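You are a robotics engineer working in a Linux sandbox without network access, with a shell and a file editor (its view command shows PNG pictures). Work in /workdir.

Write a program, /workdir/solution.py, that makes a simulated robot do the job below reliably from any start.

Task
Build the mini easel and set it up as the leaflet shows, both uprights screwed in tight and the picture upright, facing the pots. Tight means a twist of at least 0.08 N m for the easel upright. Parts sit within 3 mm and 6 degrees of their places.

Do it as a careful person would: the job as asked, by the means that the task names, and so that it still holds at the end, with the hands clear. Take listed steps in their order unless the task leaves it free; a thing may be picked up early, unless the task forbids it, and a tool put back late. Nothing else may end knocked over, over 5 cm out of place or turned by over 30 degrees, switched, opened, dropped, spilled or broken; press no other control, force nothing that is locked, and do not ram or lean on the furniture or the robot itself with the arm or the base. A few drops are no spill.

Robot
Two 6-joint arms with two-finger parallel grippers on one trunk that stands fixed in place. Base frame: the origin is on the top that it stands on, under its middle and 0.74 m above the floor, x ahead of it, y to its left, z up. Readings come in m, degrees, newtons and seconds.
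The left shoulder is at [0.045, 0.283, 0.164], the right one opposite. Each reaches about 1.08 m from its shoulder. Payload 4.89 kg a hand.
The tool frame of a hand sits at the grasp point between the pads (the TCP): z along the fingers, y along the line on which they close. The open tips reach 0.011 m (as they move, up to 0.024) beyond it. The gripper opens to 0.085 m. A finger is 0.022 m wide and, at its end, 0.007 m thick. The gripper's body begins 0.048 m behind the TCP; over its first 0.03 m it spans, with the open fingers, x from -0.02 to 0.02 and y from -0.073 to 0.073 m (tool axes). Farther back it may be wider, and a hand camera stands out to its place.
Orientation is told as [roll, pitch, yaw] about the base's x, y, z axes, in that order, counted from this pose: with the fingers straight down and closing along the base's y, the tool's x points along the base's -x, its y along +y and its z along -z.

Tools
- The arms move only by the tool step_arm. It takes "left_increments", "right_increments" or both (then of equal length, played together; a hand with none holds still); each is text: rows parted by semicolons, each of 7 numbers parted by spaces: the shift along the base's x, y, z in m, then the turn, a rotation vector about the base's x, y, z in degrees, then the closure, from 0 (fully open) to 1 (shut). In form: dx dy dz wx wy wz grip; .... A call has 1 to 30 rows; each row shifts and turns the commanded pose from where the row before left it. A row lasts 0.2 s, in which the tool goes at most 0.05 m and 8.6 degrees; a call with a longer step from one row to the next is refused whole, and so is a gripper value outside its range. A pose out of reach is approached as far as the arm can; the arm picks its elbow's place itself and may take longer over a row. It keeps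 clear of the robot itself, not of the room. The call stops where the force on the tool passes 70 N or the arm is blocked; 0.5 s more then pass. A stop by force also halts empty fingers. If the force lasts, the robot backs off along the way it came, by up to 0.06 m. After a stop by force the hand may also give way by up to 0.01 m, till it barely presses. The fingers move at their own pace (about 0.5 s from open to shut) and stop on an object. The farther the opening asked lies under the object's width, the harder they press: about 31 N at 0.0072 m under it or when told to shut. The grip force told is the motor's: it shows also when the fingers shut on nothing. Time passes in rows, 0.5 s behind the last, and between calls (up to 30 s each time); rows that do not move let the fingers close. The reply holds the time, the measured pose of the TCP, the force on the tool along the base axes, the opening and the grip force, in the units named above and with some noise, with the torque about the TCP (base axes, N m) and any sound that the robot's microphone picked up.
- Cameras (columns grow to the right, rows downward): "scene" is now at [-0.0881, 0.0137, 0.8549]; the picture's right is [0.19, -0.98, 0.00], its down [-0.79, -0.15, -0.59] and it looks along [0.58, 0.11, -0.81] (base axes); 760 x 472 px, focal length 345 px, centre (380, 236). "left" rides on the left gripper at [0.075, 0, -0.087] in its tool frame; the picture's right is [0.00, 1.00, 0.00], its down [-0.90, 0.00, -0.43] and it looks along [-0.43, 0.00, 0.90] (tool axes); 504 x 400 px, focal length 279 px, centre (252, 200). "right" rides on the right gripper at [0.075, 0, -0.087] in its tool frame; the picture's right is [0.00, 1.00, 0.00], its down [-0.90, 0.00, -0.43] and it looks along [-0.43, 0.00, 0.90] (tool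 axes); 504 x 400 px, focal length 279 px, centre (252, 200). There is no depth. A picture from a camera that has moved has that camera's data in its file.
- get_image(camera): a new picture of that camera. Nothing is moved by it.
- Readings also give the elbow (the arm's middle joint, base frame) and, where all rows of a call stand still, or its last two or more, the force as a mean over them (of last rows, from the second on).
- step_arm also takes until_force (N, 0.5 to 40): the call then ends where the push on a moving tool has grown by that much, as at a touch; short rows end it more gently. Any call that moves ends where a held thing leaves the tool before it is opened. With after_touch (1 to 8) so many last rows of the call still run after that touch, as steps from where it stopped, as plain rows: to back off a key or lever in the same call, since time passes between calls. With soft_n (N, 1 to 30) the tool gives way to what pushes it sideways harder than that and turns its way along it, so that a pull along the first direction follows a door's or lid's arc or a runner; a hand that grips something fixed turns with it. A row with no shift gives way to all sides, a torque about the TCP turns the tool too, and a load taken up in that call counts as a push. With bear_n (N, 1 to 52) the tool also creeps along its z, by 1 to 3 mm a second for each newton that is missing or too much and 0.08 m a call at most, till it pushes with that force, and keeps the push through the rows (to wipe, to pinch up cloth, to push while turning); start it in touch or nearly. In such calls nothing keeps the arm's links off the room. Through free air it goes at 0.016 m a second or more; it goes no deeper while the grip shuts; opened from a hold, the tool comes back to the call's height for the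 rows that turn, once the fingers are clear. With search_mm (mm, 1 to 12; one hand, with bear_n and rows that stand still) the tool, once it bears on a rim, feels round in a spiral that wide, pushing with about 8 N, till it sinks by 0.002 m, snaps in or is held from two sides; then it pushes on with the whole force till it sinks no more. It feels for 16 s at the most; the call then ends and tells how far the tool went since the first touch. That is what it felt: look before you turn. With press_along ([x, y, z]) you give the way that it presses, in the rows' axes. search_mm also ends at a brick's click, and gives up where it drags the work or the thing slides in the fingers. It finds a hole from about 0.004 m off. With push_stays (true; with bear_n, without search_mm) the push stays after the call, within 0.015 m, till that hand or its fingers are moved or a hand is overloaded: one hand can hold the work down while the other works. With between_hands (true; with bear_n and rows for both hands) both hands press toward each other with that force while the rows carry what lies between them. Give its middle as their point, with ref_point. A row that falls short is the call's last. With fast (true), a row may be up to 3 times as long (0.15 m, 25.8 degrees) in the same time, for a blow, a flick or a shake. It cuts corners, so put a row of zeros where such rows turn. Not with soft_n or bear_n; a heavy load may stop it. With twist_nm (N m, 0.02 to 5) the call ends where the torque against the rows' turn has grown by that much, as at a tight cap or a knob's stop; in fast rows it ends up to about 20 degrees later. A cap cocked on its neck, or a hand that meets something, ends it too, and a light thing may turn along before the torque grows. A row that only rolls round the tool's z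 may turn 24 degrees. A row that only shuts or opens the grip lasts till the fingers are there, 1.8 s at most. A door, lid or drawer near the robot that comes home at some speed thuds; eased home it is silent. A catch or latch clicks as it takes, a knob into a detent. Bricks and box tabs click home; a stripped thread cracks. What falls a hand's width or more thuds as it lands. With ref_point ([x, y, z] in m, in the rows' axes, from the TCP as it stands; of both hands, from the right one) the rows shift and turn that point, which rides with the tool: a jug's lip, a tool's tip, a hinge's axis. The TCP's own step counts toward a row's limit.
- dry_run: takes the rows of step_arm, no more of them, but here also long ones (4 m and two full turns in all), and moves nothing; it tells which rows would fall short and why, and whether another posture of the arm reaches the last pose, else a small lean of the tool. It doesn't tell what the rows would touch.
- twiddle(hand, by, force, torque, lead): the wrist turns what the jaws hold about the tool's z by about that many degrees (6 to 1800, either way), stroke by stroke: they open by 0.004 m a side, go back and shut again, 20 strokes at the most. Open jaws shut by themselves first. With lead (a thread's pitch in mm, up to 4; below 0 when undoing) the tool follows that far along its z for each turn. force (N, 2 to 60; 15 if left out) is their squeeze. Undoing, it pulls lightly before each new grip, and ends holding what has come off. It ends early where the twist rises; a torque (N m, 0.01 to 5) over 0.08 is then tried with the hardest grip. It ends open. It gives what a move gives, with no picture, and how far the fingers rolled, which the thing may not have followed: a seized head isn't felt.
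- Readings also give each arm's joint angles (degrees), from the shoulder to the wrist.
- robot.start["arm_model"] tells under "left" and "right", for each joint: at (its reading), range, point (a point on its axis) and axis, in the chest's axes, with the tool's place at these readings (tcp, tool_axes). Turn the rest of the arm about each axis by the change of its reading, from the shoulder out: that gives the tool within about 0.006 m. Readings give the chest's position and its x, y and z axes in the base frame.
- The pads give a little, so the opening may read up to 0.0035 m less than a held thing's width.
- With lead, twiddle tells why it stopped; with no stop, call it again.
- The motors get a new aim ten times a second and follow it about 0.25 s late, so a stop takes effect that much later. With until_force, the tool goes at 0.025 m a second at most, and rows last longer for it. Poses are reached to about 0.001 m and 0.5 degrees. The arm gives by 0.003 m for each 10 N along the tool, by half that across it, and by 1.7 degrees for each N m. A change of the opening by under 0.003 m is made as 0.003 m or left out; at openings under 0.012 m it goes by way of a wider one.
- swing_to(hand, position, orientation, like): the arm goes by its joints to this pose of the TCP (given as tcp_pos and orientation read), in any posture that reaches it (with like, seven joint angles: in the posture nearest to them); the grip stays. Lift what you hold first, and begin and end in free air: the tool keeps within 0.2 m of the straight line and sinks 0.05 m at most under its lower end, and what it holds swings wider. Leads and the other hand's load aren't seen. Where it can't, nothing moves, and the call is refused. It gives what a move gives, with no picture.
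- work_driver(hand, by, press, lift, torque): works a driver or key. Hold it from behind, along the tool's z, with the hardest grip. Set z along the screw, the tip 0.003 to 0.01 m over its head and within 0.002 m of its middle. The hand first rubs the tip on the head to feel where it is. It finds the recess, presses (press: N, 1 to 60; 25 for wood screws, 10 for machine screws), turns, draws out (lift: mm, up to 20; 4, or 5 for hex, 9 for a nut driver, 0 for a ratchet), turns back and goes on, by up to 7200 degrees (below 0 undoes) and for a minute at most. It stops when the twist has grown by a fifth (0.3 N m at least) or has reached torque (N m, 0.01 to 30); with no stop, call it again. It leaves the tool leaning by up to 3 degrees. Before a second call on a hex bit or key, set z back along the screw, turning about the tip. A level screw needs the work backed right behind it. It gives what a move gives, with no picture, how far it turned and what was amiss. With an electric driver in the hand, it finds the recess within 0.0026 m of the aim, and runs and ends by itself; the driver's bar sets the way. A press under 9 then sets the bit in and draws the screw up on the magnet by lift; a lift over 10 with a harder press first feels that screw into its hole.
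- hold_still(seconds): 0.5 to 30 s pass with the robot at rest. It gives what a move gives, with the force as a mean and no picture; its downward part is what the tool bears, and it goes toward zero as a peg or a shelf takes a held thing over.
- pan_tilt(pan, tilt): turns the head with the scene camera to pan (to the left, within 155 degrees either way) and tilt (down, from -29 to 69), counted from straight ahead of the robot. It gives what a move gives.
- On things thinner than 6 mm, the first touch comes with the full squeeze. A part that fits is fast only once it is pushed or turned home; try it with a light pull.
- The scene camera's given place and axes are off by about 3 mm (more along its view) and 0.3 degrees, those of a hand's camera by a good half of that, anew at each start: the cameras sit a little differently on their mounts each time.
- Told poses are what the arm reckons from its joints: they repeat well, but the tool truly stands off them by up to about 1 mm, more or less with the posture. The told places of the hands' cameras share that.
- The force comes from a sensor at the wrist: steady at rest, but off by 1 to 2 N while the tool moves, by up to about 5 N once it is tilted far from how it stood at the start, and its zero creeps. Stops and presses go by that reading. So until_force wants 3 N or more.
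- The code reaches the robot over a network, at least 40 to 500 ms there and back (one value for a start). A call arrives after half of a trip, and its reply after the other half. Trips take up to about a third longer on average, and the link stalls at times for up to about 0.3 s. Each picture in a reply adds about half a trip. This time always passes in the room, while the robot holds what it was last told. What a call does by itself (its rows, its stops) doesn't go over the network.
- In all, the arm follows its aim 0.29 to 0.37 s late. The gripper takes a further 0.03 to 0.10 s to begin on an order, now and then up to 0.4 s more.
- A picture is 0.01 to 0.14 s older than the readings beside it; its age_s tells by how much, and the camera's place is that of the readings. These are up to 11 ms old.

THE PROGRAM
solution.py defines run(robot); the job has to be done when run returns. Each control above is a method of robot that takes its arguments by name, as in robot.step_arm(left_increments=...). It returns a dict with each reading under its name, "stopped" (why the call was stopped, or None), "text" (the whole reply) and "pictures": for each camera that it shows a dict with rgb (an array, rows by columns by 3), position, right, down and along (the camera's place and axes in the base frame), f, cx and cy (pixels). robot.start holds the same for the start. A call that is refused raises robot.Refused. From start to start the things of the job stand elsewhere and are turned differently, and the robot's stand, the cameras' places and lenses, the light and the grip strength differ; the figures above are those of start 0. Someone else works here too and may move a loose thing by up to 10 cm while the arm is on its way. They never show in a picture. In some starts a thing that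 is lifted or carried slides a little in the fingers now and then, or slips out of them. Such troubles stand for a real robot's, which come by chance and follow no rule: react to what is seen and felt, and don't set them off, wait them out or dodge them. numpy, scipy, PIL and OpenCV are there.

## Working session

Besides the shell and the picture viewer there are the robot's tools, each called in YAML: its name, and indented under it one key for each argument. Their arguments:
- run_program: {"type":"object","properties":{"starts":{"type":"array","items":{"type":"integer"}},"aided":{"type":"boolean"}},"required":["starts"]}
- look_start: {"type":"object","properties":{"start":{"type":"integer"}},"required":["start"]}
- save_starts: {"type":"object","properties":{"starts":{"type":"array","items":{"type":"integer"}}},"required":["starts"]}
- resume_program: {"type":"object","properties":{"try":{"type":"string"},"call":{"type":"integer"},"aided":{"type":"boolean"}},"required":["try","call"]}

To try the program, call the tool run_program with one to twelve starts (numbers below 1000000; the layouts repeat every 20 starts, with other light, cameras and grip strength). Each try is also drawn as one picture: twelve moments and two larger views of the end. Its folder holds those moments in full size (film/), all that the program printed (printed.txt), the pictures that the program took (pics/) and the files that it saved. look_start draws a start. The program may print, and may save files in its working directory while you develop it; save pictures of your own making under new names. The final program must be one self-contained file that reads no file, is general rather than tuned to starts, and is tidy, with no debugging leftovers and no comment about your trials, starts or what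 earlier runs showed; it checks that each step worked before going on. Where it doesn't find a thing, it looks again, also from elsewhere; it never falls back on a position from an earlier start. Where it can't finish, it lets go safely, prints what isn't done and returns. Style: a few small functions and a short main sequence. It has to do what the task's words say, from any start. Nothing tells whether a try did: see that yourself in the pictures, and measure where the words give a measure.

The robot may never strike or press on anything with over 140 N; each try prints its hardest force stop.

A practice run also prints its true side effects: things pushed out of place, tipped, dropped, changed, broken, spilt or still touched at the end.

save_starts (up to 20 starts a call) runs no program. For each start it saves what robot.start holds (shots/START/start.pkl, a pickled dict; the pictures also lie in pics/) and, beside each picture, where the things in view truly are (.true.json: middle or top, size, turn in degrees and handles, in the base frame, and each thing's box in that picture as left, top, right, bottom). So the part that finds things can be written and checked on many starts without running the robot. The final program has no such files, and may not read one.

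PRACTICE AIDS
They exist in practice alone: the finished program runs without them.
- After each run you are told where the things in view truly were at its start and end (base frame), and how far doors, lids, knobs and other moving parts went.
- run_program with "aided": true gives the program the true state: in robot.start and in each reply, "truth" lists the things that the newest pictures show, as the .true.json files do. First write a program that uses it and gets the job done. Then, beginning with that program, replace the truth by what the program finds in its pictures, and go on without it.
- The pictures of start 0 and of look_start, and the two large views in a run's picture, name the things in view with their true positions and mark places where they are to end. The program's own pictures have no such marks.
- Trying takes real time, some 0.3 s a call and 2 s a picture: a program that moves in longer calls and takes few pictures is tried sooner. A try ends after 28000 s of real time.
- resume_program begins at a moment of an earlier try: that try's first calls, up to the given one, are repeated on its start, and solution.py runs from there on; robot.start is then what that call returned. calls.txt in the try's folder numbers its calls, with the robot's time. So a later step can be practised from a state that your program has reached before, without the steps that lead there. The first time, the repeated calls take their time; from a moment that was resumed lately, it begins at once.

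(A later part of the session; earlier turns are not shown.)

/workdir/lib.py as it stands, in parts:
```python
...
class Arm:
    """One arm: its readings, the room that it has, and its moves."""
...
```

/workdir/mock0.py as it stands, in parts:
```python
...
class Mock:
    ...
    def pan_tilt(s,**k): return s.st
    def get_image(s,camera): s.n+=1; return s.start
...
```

View /workdir/view/a.png

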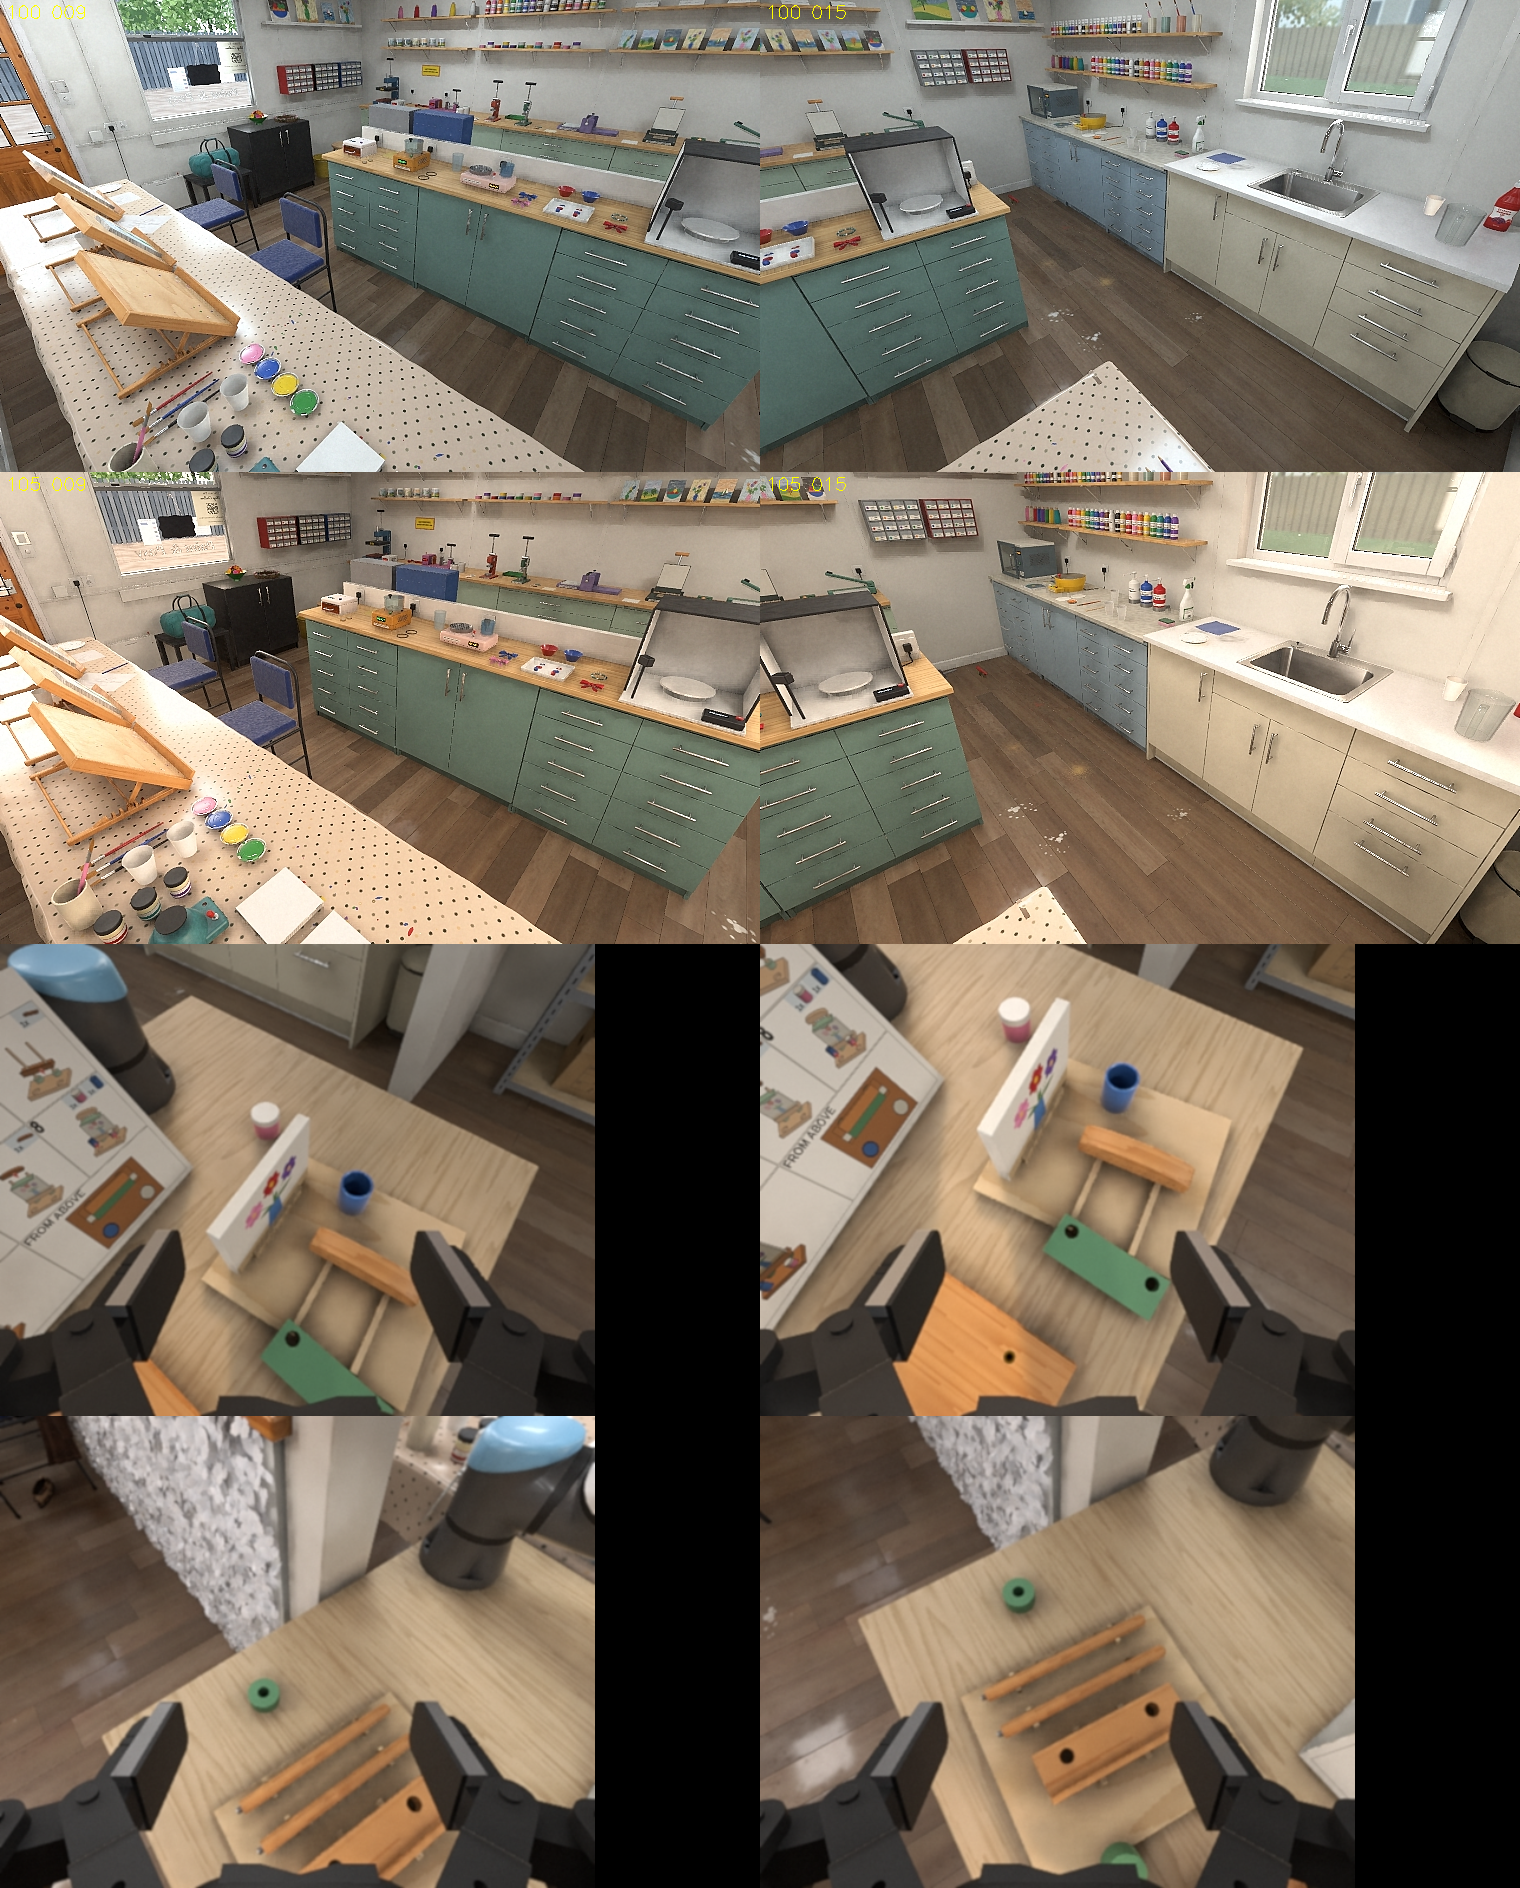

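```bash
cd /workdir && cat > src/y_room.py <<'E'


def run(robot):
    L, R = Arm(robot, 'left'), Arm(robot, 'right'); L.other, R.other = R, L
    for pan, tilt in ((-100, 69), (-150, 69), (100, 69), (150, 69)):
        robot.pan_tilt(pan=pan, tilt=tilt); robot.get_image(camera='scene')
E
cat lib.py src/y_room.py > solution.py
```

```text
(no output)
```

run_program:
  starts: [0,5]
  aided: true

```text
start 0: the program ran to its end; ended at 11 s after 8 calls; force stops 0; side effects: none; picture: runs/019_start0/film.png
truly, at the start (base frame, m): easel base middle [0.508, 0.068, 0.013], turned -1.0 degrees; spacer collar middle [0.568, -0.069, 0.018], turned 71.0 degrees; spacer collar middle [0.506, -0.41, 0.012], turned 162.0 degrees; canvas ledge middle [0.506, -0.183, 0.035], turned 177.0 degrees; posy study canvas middle [0.432, 0.369, 0.074], turned 96.0 degrees; canvas clamp middle [0.606, 0.249, 0.015], turned -1.0 degrees; arched crest rail middle [0.574, 0.381, 0.037], turned -174.0 degrees; rinsing beaker middle [0.51, 0.458, 0.037], turned 96.0 degrees; paint tub middle [0.319, 0.494, 0.023], turned -36.0 degrees; easel upright middle [0.5, -0.297, 0.025], turned 87.0 degrees; easel upright middle [0.503, -0.249, 0.025], turned 87.0 degrees; mini easel leaflet middle [0.202, 0.144, 0.133], turned 96.0 degrees; upright rest board middle [0.505, -0.196, 0.013], turned 87.0 degrees; canvas rest board middle [0.539, 0.381, 0.013], turned 96.0 degrees
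truly, at the end (base frame, m): easel base middle [0.508, 0.068, 0.013], turned -1.0 degrees; spacer collar middle [0.568, -0.069, 0.018], turned 71.0 degrees; spacer collar middle [0.506, -0.41, 0.012], turned 162.0 degrees; canvas ledge middle [0.506, -0.183, 0.035], turned 177.0 degrees; posy study canvas middle [0.432, 0.369, 0.074], turned 96.0 degrees; canvas clamp middle [0.606, 0.249, 0.015], turned -1.0 degrees; arched crest rail middle [0.574, 0.381, 0.037], turned -174.0 degrees; rinsing beaker middle [0.51, 0.458, 0.037], turned 96.0 degrees; paint tub middle [0.319, 0.494, 0.023], turned -36.0 degrees; easel upright middle [0.5, -0.297, 0.025], turned 87.0 degrees; easel upright middle [0.503, -0.249, 0.025], turned 87.0 degrees; mini easel leaflet middle [0.202, 0.144, 0.133], turned 96.0 degrees; upright rest board middle [0.505, -0.196, 0.013], turned 87.0 degrees; canvas rest board middle [0.539, 0.381, 0.013], turned 96.0 degrees

start 5: the program ran to its end; ended at 14 s after 8 calls; force stops 0; side effects: none; picture: runs/019_start5/film.png
truly, at the start (base frame, m): easel base middle [0.498, -0.08, 0.013], turned 91.0 degrees; spacer collar middle [0.626, -0.073, 0.012], turned -154.0 degrees; spacer collar middle [0.591, -0.269, 0.021], turned -72.0 degrees; canvas ledge middle [0.525, -0.384, 0.035], turned -171.0 degrees; posy study canvas middle [0.376, 0.209, 0.074], turned 82.0 degrees; canvas clamp middle [0.506, 0.104, 0.023], turned -8.0 degrees; arched crest rail middle [0.517, 0.187, 0.037], turned 172.0 degrees; rinsing beaker middle [0.518, 0.277, 0.037], turned 172.0 degrees; paint tub middle [0.648, 0.394, 0.023], turned -11.0 degrees; easel upright middle [0.543, -0.497, 0.025], turned 99.0 degrees; easel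 upright middle [0.535, -0.449, 0.025], turned 99.0 degrees; canvas rest board middle [0.483, 0.195, 0.013], turned 82.0 degrees; upright rest board middle [0.527, -0.397, 0.013], turned 99.0 degrees
truly, at the end (base frame, m): easel base middle [0.498, -0.08, 0.013], turned 91.0 degrees; spacer collar middle [0.626, -0.073, 0.012], turned -154.0 degrees; spacer collar middle [0.591, -0.269, 0.021], turned -72.0 degrees; canvas ledge middle [0.525, -0.384, 0.035], turned -171.0 degrees; canvas clamp middle [0.506, 0.104, 0.023], turned -8.0 degrees; arched crest rail middle [0.517, 0.187, 0.037], turned 172.0 degrees; rinsing beaker middle [0.518, 0.277, 0.037], turned 172.0 degrees; paint tub middle [0.648, 0.394, 0.023], turned -11.0 degrees; easel upright middle [0.543, -0.497, 0.025], turned 99.0 degrees; easel upright middle [0.535, -0.449, 0.025], turned 99.0 degrees; canvas rest board middle [0.483, 0.195, 0.013], turned 82.0 degrees; upright rest board middle [0.527, -0.397, 0.013], turned 99.0 degrees
```

```bash
cd /workdir && ls && ls runs/019_start0/pics runs/019_start5/pics && wc -l src/*.py
```

```text
__pycache__
all_truth.txt
base0.py
base1.py
dv.py
dv2.py
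dvdraw.py
ed.py
kin.py
lay.py
lg.sh
lib.py
lib.sh
m.sh
mk.sh
mock.py
mock0.py
mont.py
old
ov.py
pics
runs
shots
solution.py
src
start0
t1.py
t2.py
t3.py
t4.py
t5.py
t6.py
view
runs/019_start0/pics:
000_left.json
000_left.png
000_right.json
000_right.png
000_scene.json
000_scene.png
002_scene.json
002_scene.png
004_scene.json
004_scene.png
006_scene.json
006_scene.png
008_scene.json
008_scene.png

runs/019_start5/pics:
000_left.json
000_left.png
000_right.json
000_right.png
000_scene.json
000_scene.png
002_scene.json
002_scene.png
004_scene.json
004_scene.png
006_scene.json
006_scene.png
008_scene.json
008_scene.png
  171 src/a_geo.py
   94 src/b_parts.py
   90 src/c_robot.py
  172 src/d_arm.py
  245 src/e_see.py
  165 src/f_bench.py
  258 src/g_handle.py
   43 src/h_main.py
   69 src/x_debug.py
    6 src/y_room.py
 1313 total
```

```bash
cd /workdir && cat src/a_geo.py src/b_parts.py src/c_robot.py
```

```text
"""Builds the mini easel of the leaflet with two arms.

Lengths are in mm, angles in degrees, and a pose is a 4 x 4 matrix in the robot's base frame.
Every part has a shape model. It is found by its colour, measured by fitting the model's
outline to the pictures, and moved along paths that are checked against all other models.
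"""
from copy import copy
from functools import cached_property, lru_cache
from itertools import product

import cv2
import numpy as np
from scipy.spatial import ConvexHull
from scipy.spatial.distance import cdist
from scipy.spatial.transform import Rotation

X, Y, Z = np.eye(3)
SAME = np.eye(4)
inv, norm = np.linalg.inv, np.linalg.norm


class Trouble(Exception):
    """A step did not go as planned."""


class NoRoom(Trouble):
    """An arm has no room for what it should do."""


class BadHold(Trouble):
    """A thing sits in the fingers so that it has to be taken anew."""


# ---------------------------------------------------------------- poses

def unit(v):
    return v / np.maximum(norm(v, axis=-1, keepdims=True), 1e-9)


def pose(rotation=np.eye(3), position=(0, 0, 0)):
    out = np.eye(4)
    out[:3, :3], out[:3, 3] = rotation, position
    return out


def shift(x=0, y=0, z=0):
    return pose(position=(x, y, z))


def turn(axis, degrees):
    return pose(Rotation.from_rotvec(axis * degrees, degrees=True).as_matrix())


def axes(z, x, position=(0, 0, 0)):
    """The pose with this z axis and an x axis as near to x as can be."""
    z = unit(np.array(z, float))
    x = unit(x - np.dot(x, z) * z)
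    return pose(np.column_stack([x, np.cross(z, x), z]), position)


def nudge(step):
    """The pose of a shift (first three numbers) and a rotation vector (last three)."""
    return pose(Rotation.from_rotvec(step[3:], degrees=True).as_matrix(), step[:3])


def as_step(frame):
    return np.r_[frame[:3, 3], Rotation.from_matrix(frame[:3, :3]).as_rotvec(degrees=True)]


def between(start, end):
    """The shift and the turn from one pose to another, along the base's axes."""
    return as_step(pose(end[:3, :3] @ start[:3, :3].T, end[:3, 3] - start[:3, 3]))


def apply(frame, points):
    return np.asarray(points, float) @ np.swapaxes(frame[..., :3, :3], -1, -2) + frame[..., None, :3, 3]


def angle(a, b):
    return np.degrees(np.arccos(np.clip((unit(a) * unit(b)).sum(-1), -1, 1)))


def heading(frame):
    return np.degrees(np.arctan2(frame[1, 0], frame[0, 0]))


DOWN = pose(np.diag([-1.0, 1.0, -1.0]))


# ---------------------------------------------------------------- shapes

class Solid:
    """A convex piece of a thing, given by its corners."""

    def __init__(self, corners, colour=None, is_round=False, frame=SAME):
        corners = np.array(corners, float)
        low, high = corners.min(0), corners.max(0)
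        self.corners, self.colour, self.is_round = apply(frame, corners), colour, is_round
        self.planes = np.unique(ConvexHull(self.corners).equations.round(5), axis=0)
        self.frame, self.half = frame @ shift(*(low + high) / 2), (high - low) / 2

    def distance(self, frame, points):
        """Signed distance of points from the box or cylinder that encloses this piece."""
        local = np.abs(apply(inv(frame @ self.frame), points))
        x, y, z = (local[..., i] - self.half[i] for i in range(3))
        if self.is_round:
            x = np.hypot(local[..., 0], local[..., 1]) - self.half[0]
            y = np.minimum(x, 0)
        outside = np.sqrt(np.maximum(x, 0) ** 2 + np.maximum(y, 0) ** 2 + np.maximum(z, 0) ** 2)
        return outside + np.minimum(np.maximum(np.maximum(x, y), z), 0)

    def hides(self, frame, eye, points):
        """Which of the points lie behind this piece, seen from the eye."""
        eye, points = apply(inv(frame), [eye])[0], apply(inv(frame), points)
        start = self.planes[:, :3] @ eye + self.planes[:, 3] + 0.3
        rate = (points - eye) @ self.planes[:, :3].T
        cross = -start / np.where(np.abs(rate) < 1e-9, 1e-9, rate)
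        enter = np.where(rate < -1e-9, cross, 0).max(1)
        leave = np.where(rate >= -1e-9, cross, 1).min(1)
        return np.maximum(enter, 0) < np.minimum(leave, 1)

    def skin(self, gap=13):
        """Points on the enclosing box or cylinder."""
        grid = [np.linspace(-1, 1, int(np.ceil(2 * h / gap)) + 1) for h in self.half]
        points = np.array(list(product(*grid)))
        points = points[np.abs(points).max(1) == 1]
        if self.is_round:
            points[:, :2] = unit(points[:, :2]) * np.abs(points[:, :2]).max(1, keepdims=True)
        return apply(self.frame, points * self.half)


def block(xs, ys, zs, colour=None, frame=SAME):
    return Solid(list(product(xs, ys, zs)), colour, frame=frame)


def circle(radius, count=40):
    angles = np.arange(count) * 2 * np.pi / count
    return radius * np.column_stack([np.cos(angles), np.sin(angles), np.zeros(count)])


def lathed(profile, colour=None, frame=SAME):
    """A round piece from its (radius, height) pairs."""
    return Solid(np.vstack([circle(r) + z * Z for r, z in profile]), colour, True, frame)


class Thing:
    """A rigid thing and its pose, which is None until it is found.

    holes: the rims of its holes, as (x, y, z, radius, facing); mark: a grey or blue spot that tells its ends apart;
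    rests: the ways in which it may lie; twins: the turns that leave it as it is;
    grasps: tool poses in its frame, with the widths there.
    """

    def __init__(self, name, solids, holes=(), mark=None, rests=(SAME,), twins=(SAME,), grasps=()):
        self.name, self.solids, self.holes, self.mark = name, solids, holes, mark
        self.rests, self.twins, self.grasps, self.pose = rests, np.array(twins), grasps, None
        self.corners = np.vstack([solid.corners for solid in solids])
        self.middle = (self.corners.min(0) + self.corners.max(0)) / 2
        self.radius = norm(self.corners - self.middle, axis=1).max()
        self.colours = {solid.colour for solid in solids}

    @cached_property
    def skin(self):
        return np.vstack([solid.skin() for solid in self.solids])

    def centre(self):
        return apply(self.pose, [self.middle])[0]

    def turned(self, change):
        """Its pose after a turn about its middle."""
        return shift(*self.centre()) @ change @ shift(*-self.centre()) @ self.pose


# ---------------------------------------------------------------- the kit

# The parts have their origin underneath and stand as in the finished easel, whose front is -y.
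BASE_TOP, ROD_LENGTH, STUD_LENGTH, PITCH = 26, 222, 7, 1.25
ROD_TOP = BASE_TOP + ROD_LENGTH

# The leaflet's steps in their order: each part's place on the base, and how far above it the way is free.
STEPS = {
    'upright 1': ((-55, 45, BASE_TOP), STUD_LENGTH),
    'upright 2': ((55, 45, BASE_TOP), STUD_LENGTH),
    'collar 1': ((-55, 45, BASE_TOP), ROD_TOP - BASE_TOP),
    'collar 2': ((55, 45, BASE_TOP), ROD_TOP - BASE_TOP),
    'ledge': ((0, 45, 50), ROD_TOP - 50),
    'canvas': ((0, 26.2, 72), ROD_TOP - 72),
    'clamp': ((0, 45, 202), ROD_TOP - 202 + 8),
    'crest': ((0, 45, 237), ROD_TOP - 237),
    'beaker': ((-75, -40, 16), 10),
    'tub': ((75, -40, 16), 10),
}


def finger_tip(opening):
    """How far the finger tips reach beyond the TCP."""
    return np.sqrt(57.5 ** 2 - (opening / 2 - 5.5) ** 2) - 33


def grasp(point, width, tilt=0, yaw=0, beyond=0):
    """A grasp across y whose finger tips end beyond the point; a positive tilt lifts the camera."""
    return shift(*point) @ turn(Z, yaw) @ turn(Y, tilt) @ DOWN @ shift(z=beyond - finger_tip(width)), width


def make_parts():
    def bores(height, radius, xs=(-55, 55)):
        return [(x, 0, z, radius, facing) for x in xs for z, facing in ((height, 1), (0, -1))]

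    def from_above(xs, y, z, width, tilts=(0,)):
        return [grasp((x * way, y, z + 11 * abs(np.sin(np.radians(tilt)))), width, tilt, 90 - 90 * way)
                for tilt in tilts for x in xs for way in (1, -1)]

    spins, half_turns = [turn(Z, yaw) for yaw in range(0, 360, 15)], [SAME, turn(Z, 180)]
    standing, lying = shift(z=5), shift(z=22) @ turn(Y, 90)
    sockets = [(*STEPS[name][0][:2], BASE_TOP, radius, 1)
               for name, radius in (('upright 1', 4), ('upright 2', 4), ('beaker', 22.75), ('tub', 22.75))]
    arch = [(x, y, z) for x, rise, _ in circle(72)[:21] for y in (-14, 14) for z in (0, 16 + rise * 16 / 72)]
    rod = dict(solids=[lathed([(8, 0), (8, ROD_LENGTH - 6), (5, ROD_LENGTH)], 'wood'),
                       lathed([(3, -STUD_LENGTH), (4, 1 - STUD_LENGTH), (4, 0)], 'steel')],
               mark=(0, 0, -3), rests=[shift(z=20) @ turn(Y, 90)], twins=spins,
               grasps=[grasp((0, 0, 110), 16, 90, beyond=depth) for depth in (11, 6)])
    collar = dict(solids=[lathed([(22, 0), (22, 24)], 'green')], holes=bores(24, 8.3, [0]),
                  rests=[standing, lying], twins=spins,
                  grasps=[grasp((0, 0, z), 44, tilt, beyond=8.5) for z in (19, 23) for tilt in (55, 65)])
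    pot_grasps = [grasp((0, 0, 39), 44, tilt, beyond=13) for tilt in (15, 30, -15, -30, 45, -45, 60)]
    parts = [
        Thing('base', [block((-120, 120), (-75, 75), (0, BASE_TOP), 'wood')], sockets),
        Thing('canvas', [block((-90, 90), (-8.5, 8.5), (0, 130), 'white')], mark=(0, -9, 35),
              rests=[shift(z=9)], grasps=from_above([-12], 0, 100, 17, (0, 25, -25))),
        Thing('ledge', [block((-90, 90), (-36, 18), (0, 22), 'wood'), block((-90, 90), (-36, -29.5), (20, 31), 'wood')],
              bores(22, 8.6), rests=[shift(z=19)], grasps=from_above([0], -32.75, 22.5, 6.5)),
        Thing('crest', [Solid(arch, 'wood')], rests=[shift(z=21)], twins=half_turns, grasps=from_above((0, 25), 0, 6, 28, (0, 20, -20))[::2]),
        Thing('upright 1', **rod), Thing('upright 2', **rod),
        Thing('clamp', [block((-72, 72), (-37, 14), (0, 12), 'green'), block((-25, 25), (-37, -32), (-8, 2), 'green')],
              bores(12, 8.8), rests=[shift(z=12)], grasps=from_above((0, 25, -25, 50), -11.5, 3.5, 51, (0, 20, -20))),
        Thing('collar 1', **collar), Thing('collar 2', **collar),
        Thing('beaker', [lathed([(21, 0), (22, 1.5), (22, 55)], 'blue')], [(0, 0, 55, 19, 1)],
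              rests=[standing, lying], twins=spins, grasps=pot_grasps),
        Thing('tub', [lathed([(21, 0), (22, 1.5), (22, 35)], 'pink'), lathed([(23, 35), (23, 45), (21.5, 46.5)], 'white')],
              rests=[standing, lying], twins=spins, grasps=pot_grasps),
    ]
    return {part.name: part for part in parts}


def make_leaflet():
    """The leaflet on its stand, with grasps along its upper edge."""
    panel = shift(0, -96.5, 0) @ turn(X, -30)
    grasps = [grasp((x, 1.5, 290), 3, tilt, yaw, beyond=8)
              for x in (0, -70, 70, -180, 180) for tilt in (-60, -30, 0, 30, 60) for yaw in (0, 180)]
    return Thing('leaflet', [block((-210, 210), (-96.5, 96.5), (0, 3), 'white'),
                             block((-210, 210), (0, 3), (0, 305), 'white', panel)],
                 grasps=[(panel @ tool, width) for tool, width in grasps])


def make_boards():
    """The boards that the kit is laid out on, each in the frame of the part that marks it."""
    cradles = [block((x - 4, x + 4), (46, 121), (-10, 6)) for x in (-70, 70)]
    rails = [block((-115, 20), (y - 4, y + 4), (0, 12)) for y in (-103, -184)]
    return {'ledge': Thing('board', [block((-140, 140), (-116, 124), (-19, -10)), *cradles]),
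            'canvas': Thing('board', [block((-120, 120), (-248, 32), (-9, 0)), block((-60, 60), (-16, 16), (0, 16)), *rails])}


def make_post():
    """The post and the low wall beside the table, seen from the middle of the table's right edge."""
    return Thing('post', [block((-114, 19), (-150, -14), (-100, 1000)), block((-150, 80), (-400, -120), (-100, 330))])


# ---------------------------------------------------------------- the robot's own shape

@lru_cache(None)
def hand_solids(opening):
    """Pads, finger linkages and palm in the tool frame."""
    y, tip = opening / 2, finger_tip(opening)
    solids = []
    for side in (-1, 1):
        pad = product((-11, 11), (y, y + 7.5), (tip - 37.5, tip))
        back = [(x, y + out, tip - up) for x in (-13.5, 13.5) for out, up in ((7, 16), (2, 38), (2, 50), (31, 45), (32, 56))]
        link = [(x, out, z) for x in (-19.5, 19.5) for out, z in
                ((y + 2, tip - 41), (y + 13, tip - 40), (y + 32, tip - 54), (62 + y / 7, -60 - y / 2), (62, -93), (7, -80))]
        solids += [Solid(np.array(list(corners)) * (1, side, 1)) for corners in (pad, back, link)]
    return solids + [block((-20, 20), (-37, 37), (-95, -56)), block((-36, 36), (-37, 37), (-95, -68))]


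@lru_cache(None)
def hand_balls(opening):
    """Balls (x, y, z, radius) that fill the hand, with a margin that grows away from the tips."""
    balls = []
    for solid in hand_solids(opening):
        ends = solid.corners[ConvexHull(solid.corners).simplices]
        shares = np.array([s for s in product(range(4), repeat=3) if sum(s) == 3]) / 3
        points = np.vstack([solid.corners, (shares @ ends).reshape(-1, 3)])
        points = points[np.unique((points // 9).astype(int), axis=0, return_index=True)[1]]
        points = np.unique(np.vstack([solid.corners, points]), axis=0)
        balls += [(*point, np.clip(-point[2] / 10, 1, 5)) for point in points]
    balls += [(0, 0, z, 43) for z in range(-180, -100, 15)]
    balls += [(82, 0, z, 21) for z in (-92, -103)] + [(x, 0, -115, 16) for x in (45, 62)]
    balls += [(-43, y, z, 18) for y in (-8, 8) for z in (-92, -108)]
    return np.array(balls)


def arm_balls(side, tools):
    """For tool poses: the arm's ball centres, their radii, the wrist's roll and the joints' slack."""
    x, z = tools[:, :3, 0], tools[:, :3, 2]
    foot, wrist = np.array([60, side * 420, 164]), tools[:, :3, 3] - 242 * z
    away = np.hypot(*(wrist - foot)[:, :2].T)
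    pan = np.arctan2(*(wrist - foot)[:, 1::-1].T) + side * np.arcsin(134 / np.maximum(away, 134))
    ahead = np.column_stack([np.cos(pan), np.sin(pan), 0 * pan])
    inward = -side * np.cross(Z, ahead)
    knuckle = unit(side * np.cross(inward, z))
    bend = wrist - 100 * knuckle
    fore = bend - 127 * inward
    out, up = ((fore - foot) * ahead).sum(1), (fore - foot)[:, 2]
    reach = np.hypot(out, up)
    lift = np.arctan2(out, up) - np.arccos(np.clip((425 ** 2 + reach ** 2 - 392 ** 2) / (850 * reach), -1, 1))
    upper = np.sin(lift)[:, None] * ahead + np.cos(lift)[:, None] * Z
    shoulder = foot + 138 * inward
    elbow = shoulder + 425 * upper
    tubes = [(shoulder + 20 * inward, shoulder - 60 * inward, 60, 3), (shoulder, shoulder + 100 * upper, 58, 5),
             (shoulder + 125 * upper, elbow, 50, 10), (elbow + 15 * inward, elbow - 131 * inward, 60, 4),
             (elbow - 131 * inward, fore, 42, 10), (fore - 20 * inward, bend, 44, 4),
             (bend - 20 * knuckle, wrist, 44, 4), (wrist - 20 * z, wrist + 50 * z, 44, 3)]
    centres = np.stack([a + (b - a) * t for a, b, _, count in tubes for t in np.linspace(0, 1, count)], 1)
    radii = np.concatenate([[radius + 6] * count for _, _, radius, count in tubes])
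    roll = np.degrees(np.arctan2((np.cross(x, knuckle) * z).sum(1), -(knuckle * x).sum(1)))
    square = np.degrees(np.arccos(np.abs((z * inward).sum(1)).clip(0, 1)))
    slack = np.min([(805 - reach) / 2, (reach - 170) / 2, (away - 190) / 2, square - 22, 170 - np.abs(roll)], axis=0)
    return centres, radii, roll, slack


def gaps(centres, radii, things, table=True):
    """The room that each ball leaves to the things and the table, up to 40 mm."""
    room = np.minimum(centres[..., 2] - radii + (0 if table else 99), 40)
    for thing in things:
        near = norm(centres - thing.centre(), axis=-1) - radii < thing.radius + 40
        if near.any():
            distance = np.full(near.shape, np.inf)
            distance[near] = np.min([solid.distance(thing.pose, centres[near]) for solid in thing.solids], axis=0)
            room = np.minimum(room, distance - radii)
    return room


def glide(start, end, laps=0, pace=40):
    """Poses from start to end, eased at both ends; the turn about the vertical may take extra laps."""
    change = Rotation.from_matrix(end[:3, :3] @ start[:3, :3].T)
    yaw = (np.degrees(2 * np.arctan2(*change.as_quat()[2:])) + 180) % 360 - 180 + 360 * laps
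    tip = (Rotation.from_rotvec(-yaw * Z, degrees=True) * change).as_rotvec(degrees=True)
    travel = end[:3, 3] - start[:3, 3]
    rows = max(norm(travel) / pace, np.hypot(yaw, norm(tip)) / 7.5)
    count = int(np.ceil(rows + 2)) if rows > 0.3 else 1
    speed = np.minimum(np.minimum(np.arange(count) + 1, count - np.arange(count)), 3)
    share = (np.cumsum(speed) / speed.sum())[:, None]
    turns = Rotation.from_rotvec(share * yaw * Z, degrees=True) * Rotation.from_rotvec(share * tip, degrees=True)
    poses = np.tile(start, (count, 1, 1))
    poses[:, :3, :3], poses[:, :3, 3] = turns.as_matrix() @ start[:3, :3], start[:3, 3] + share * travel
    return poses
```

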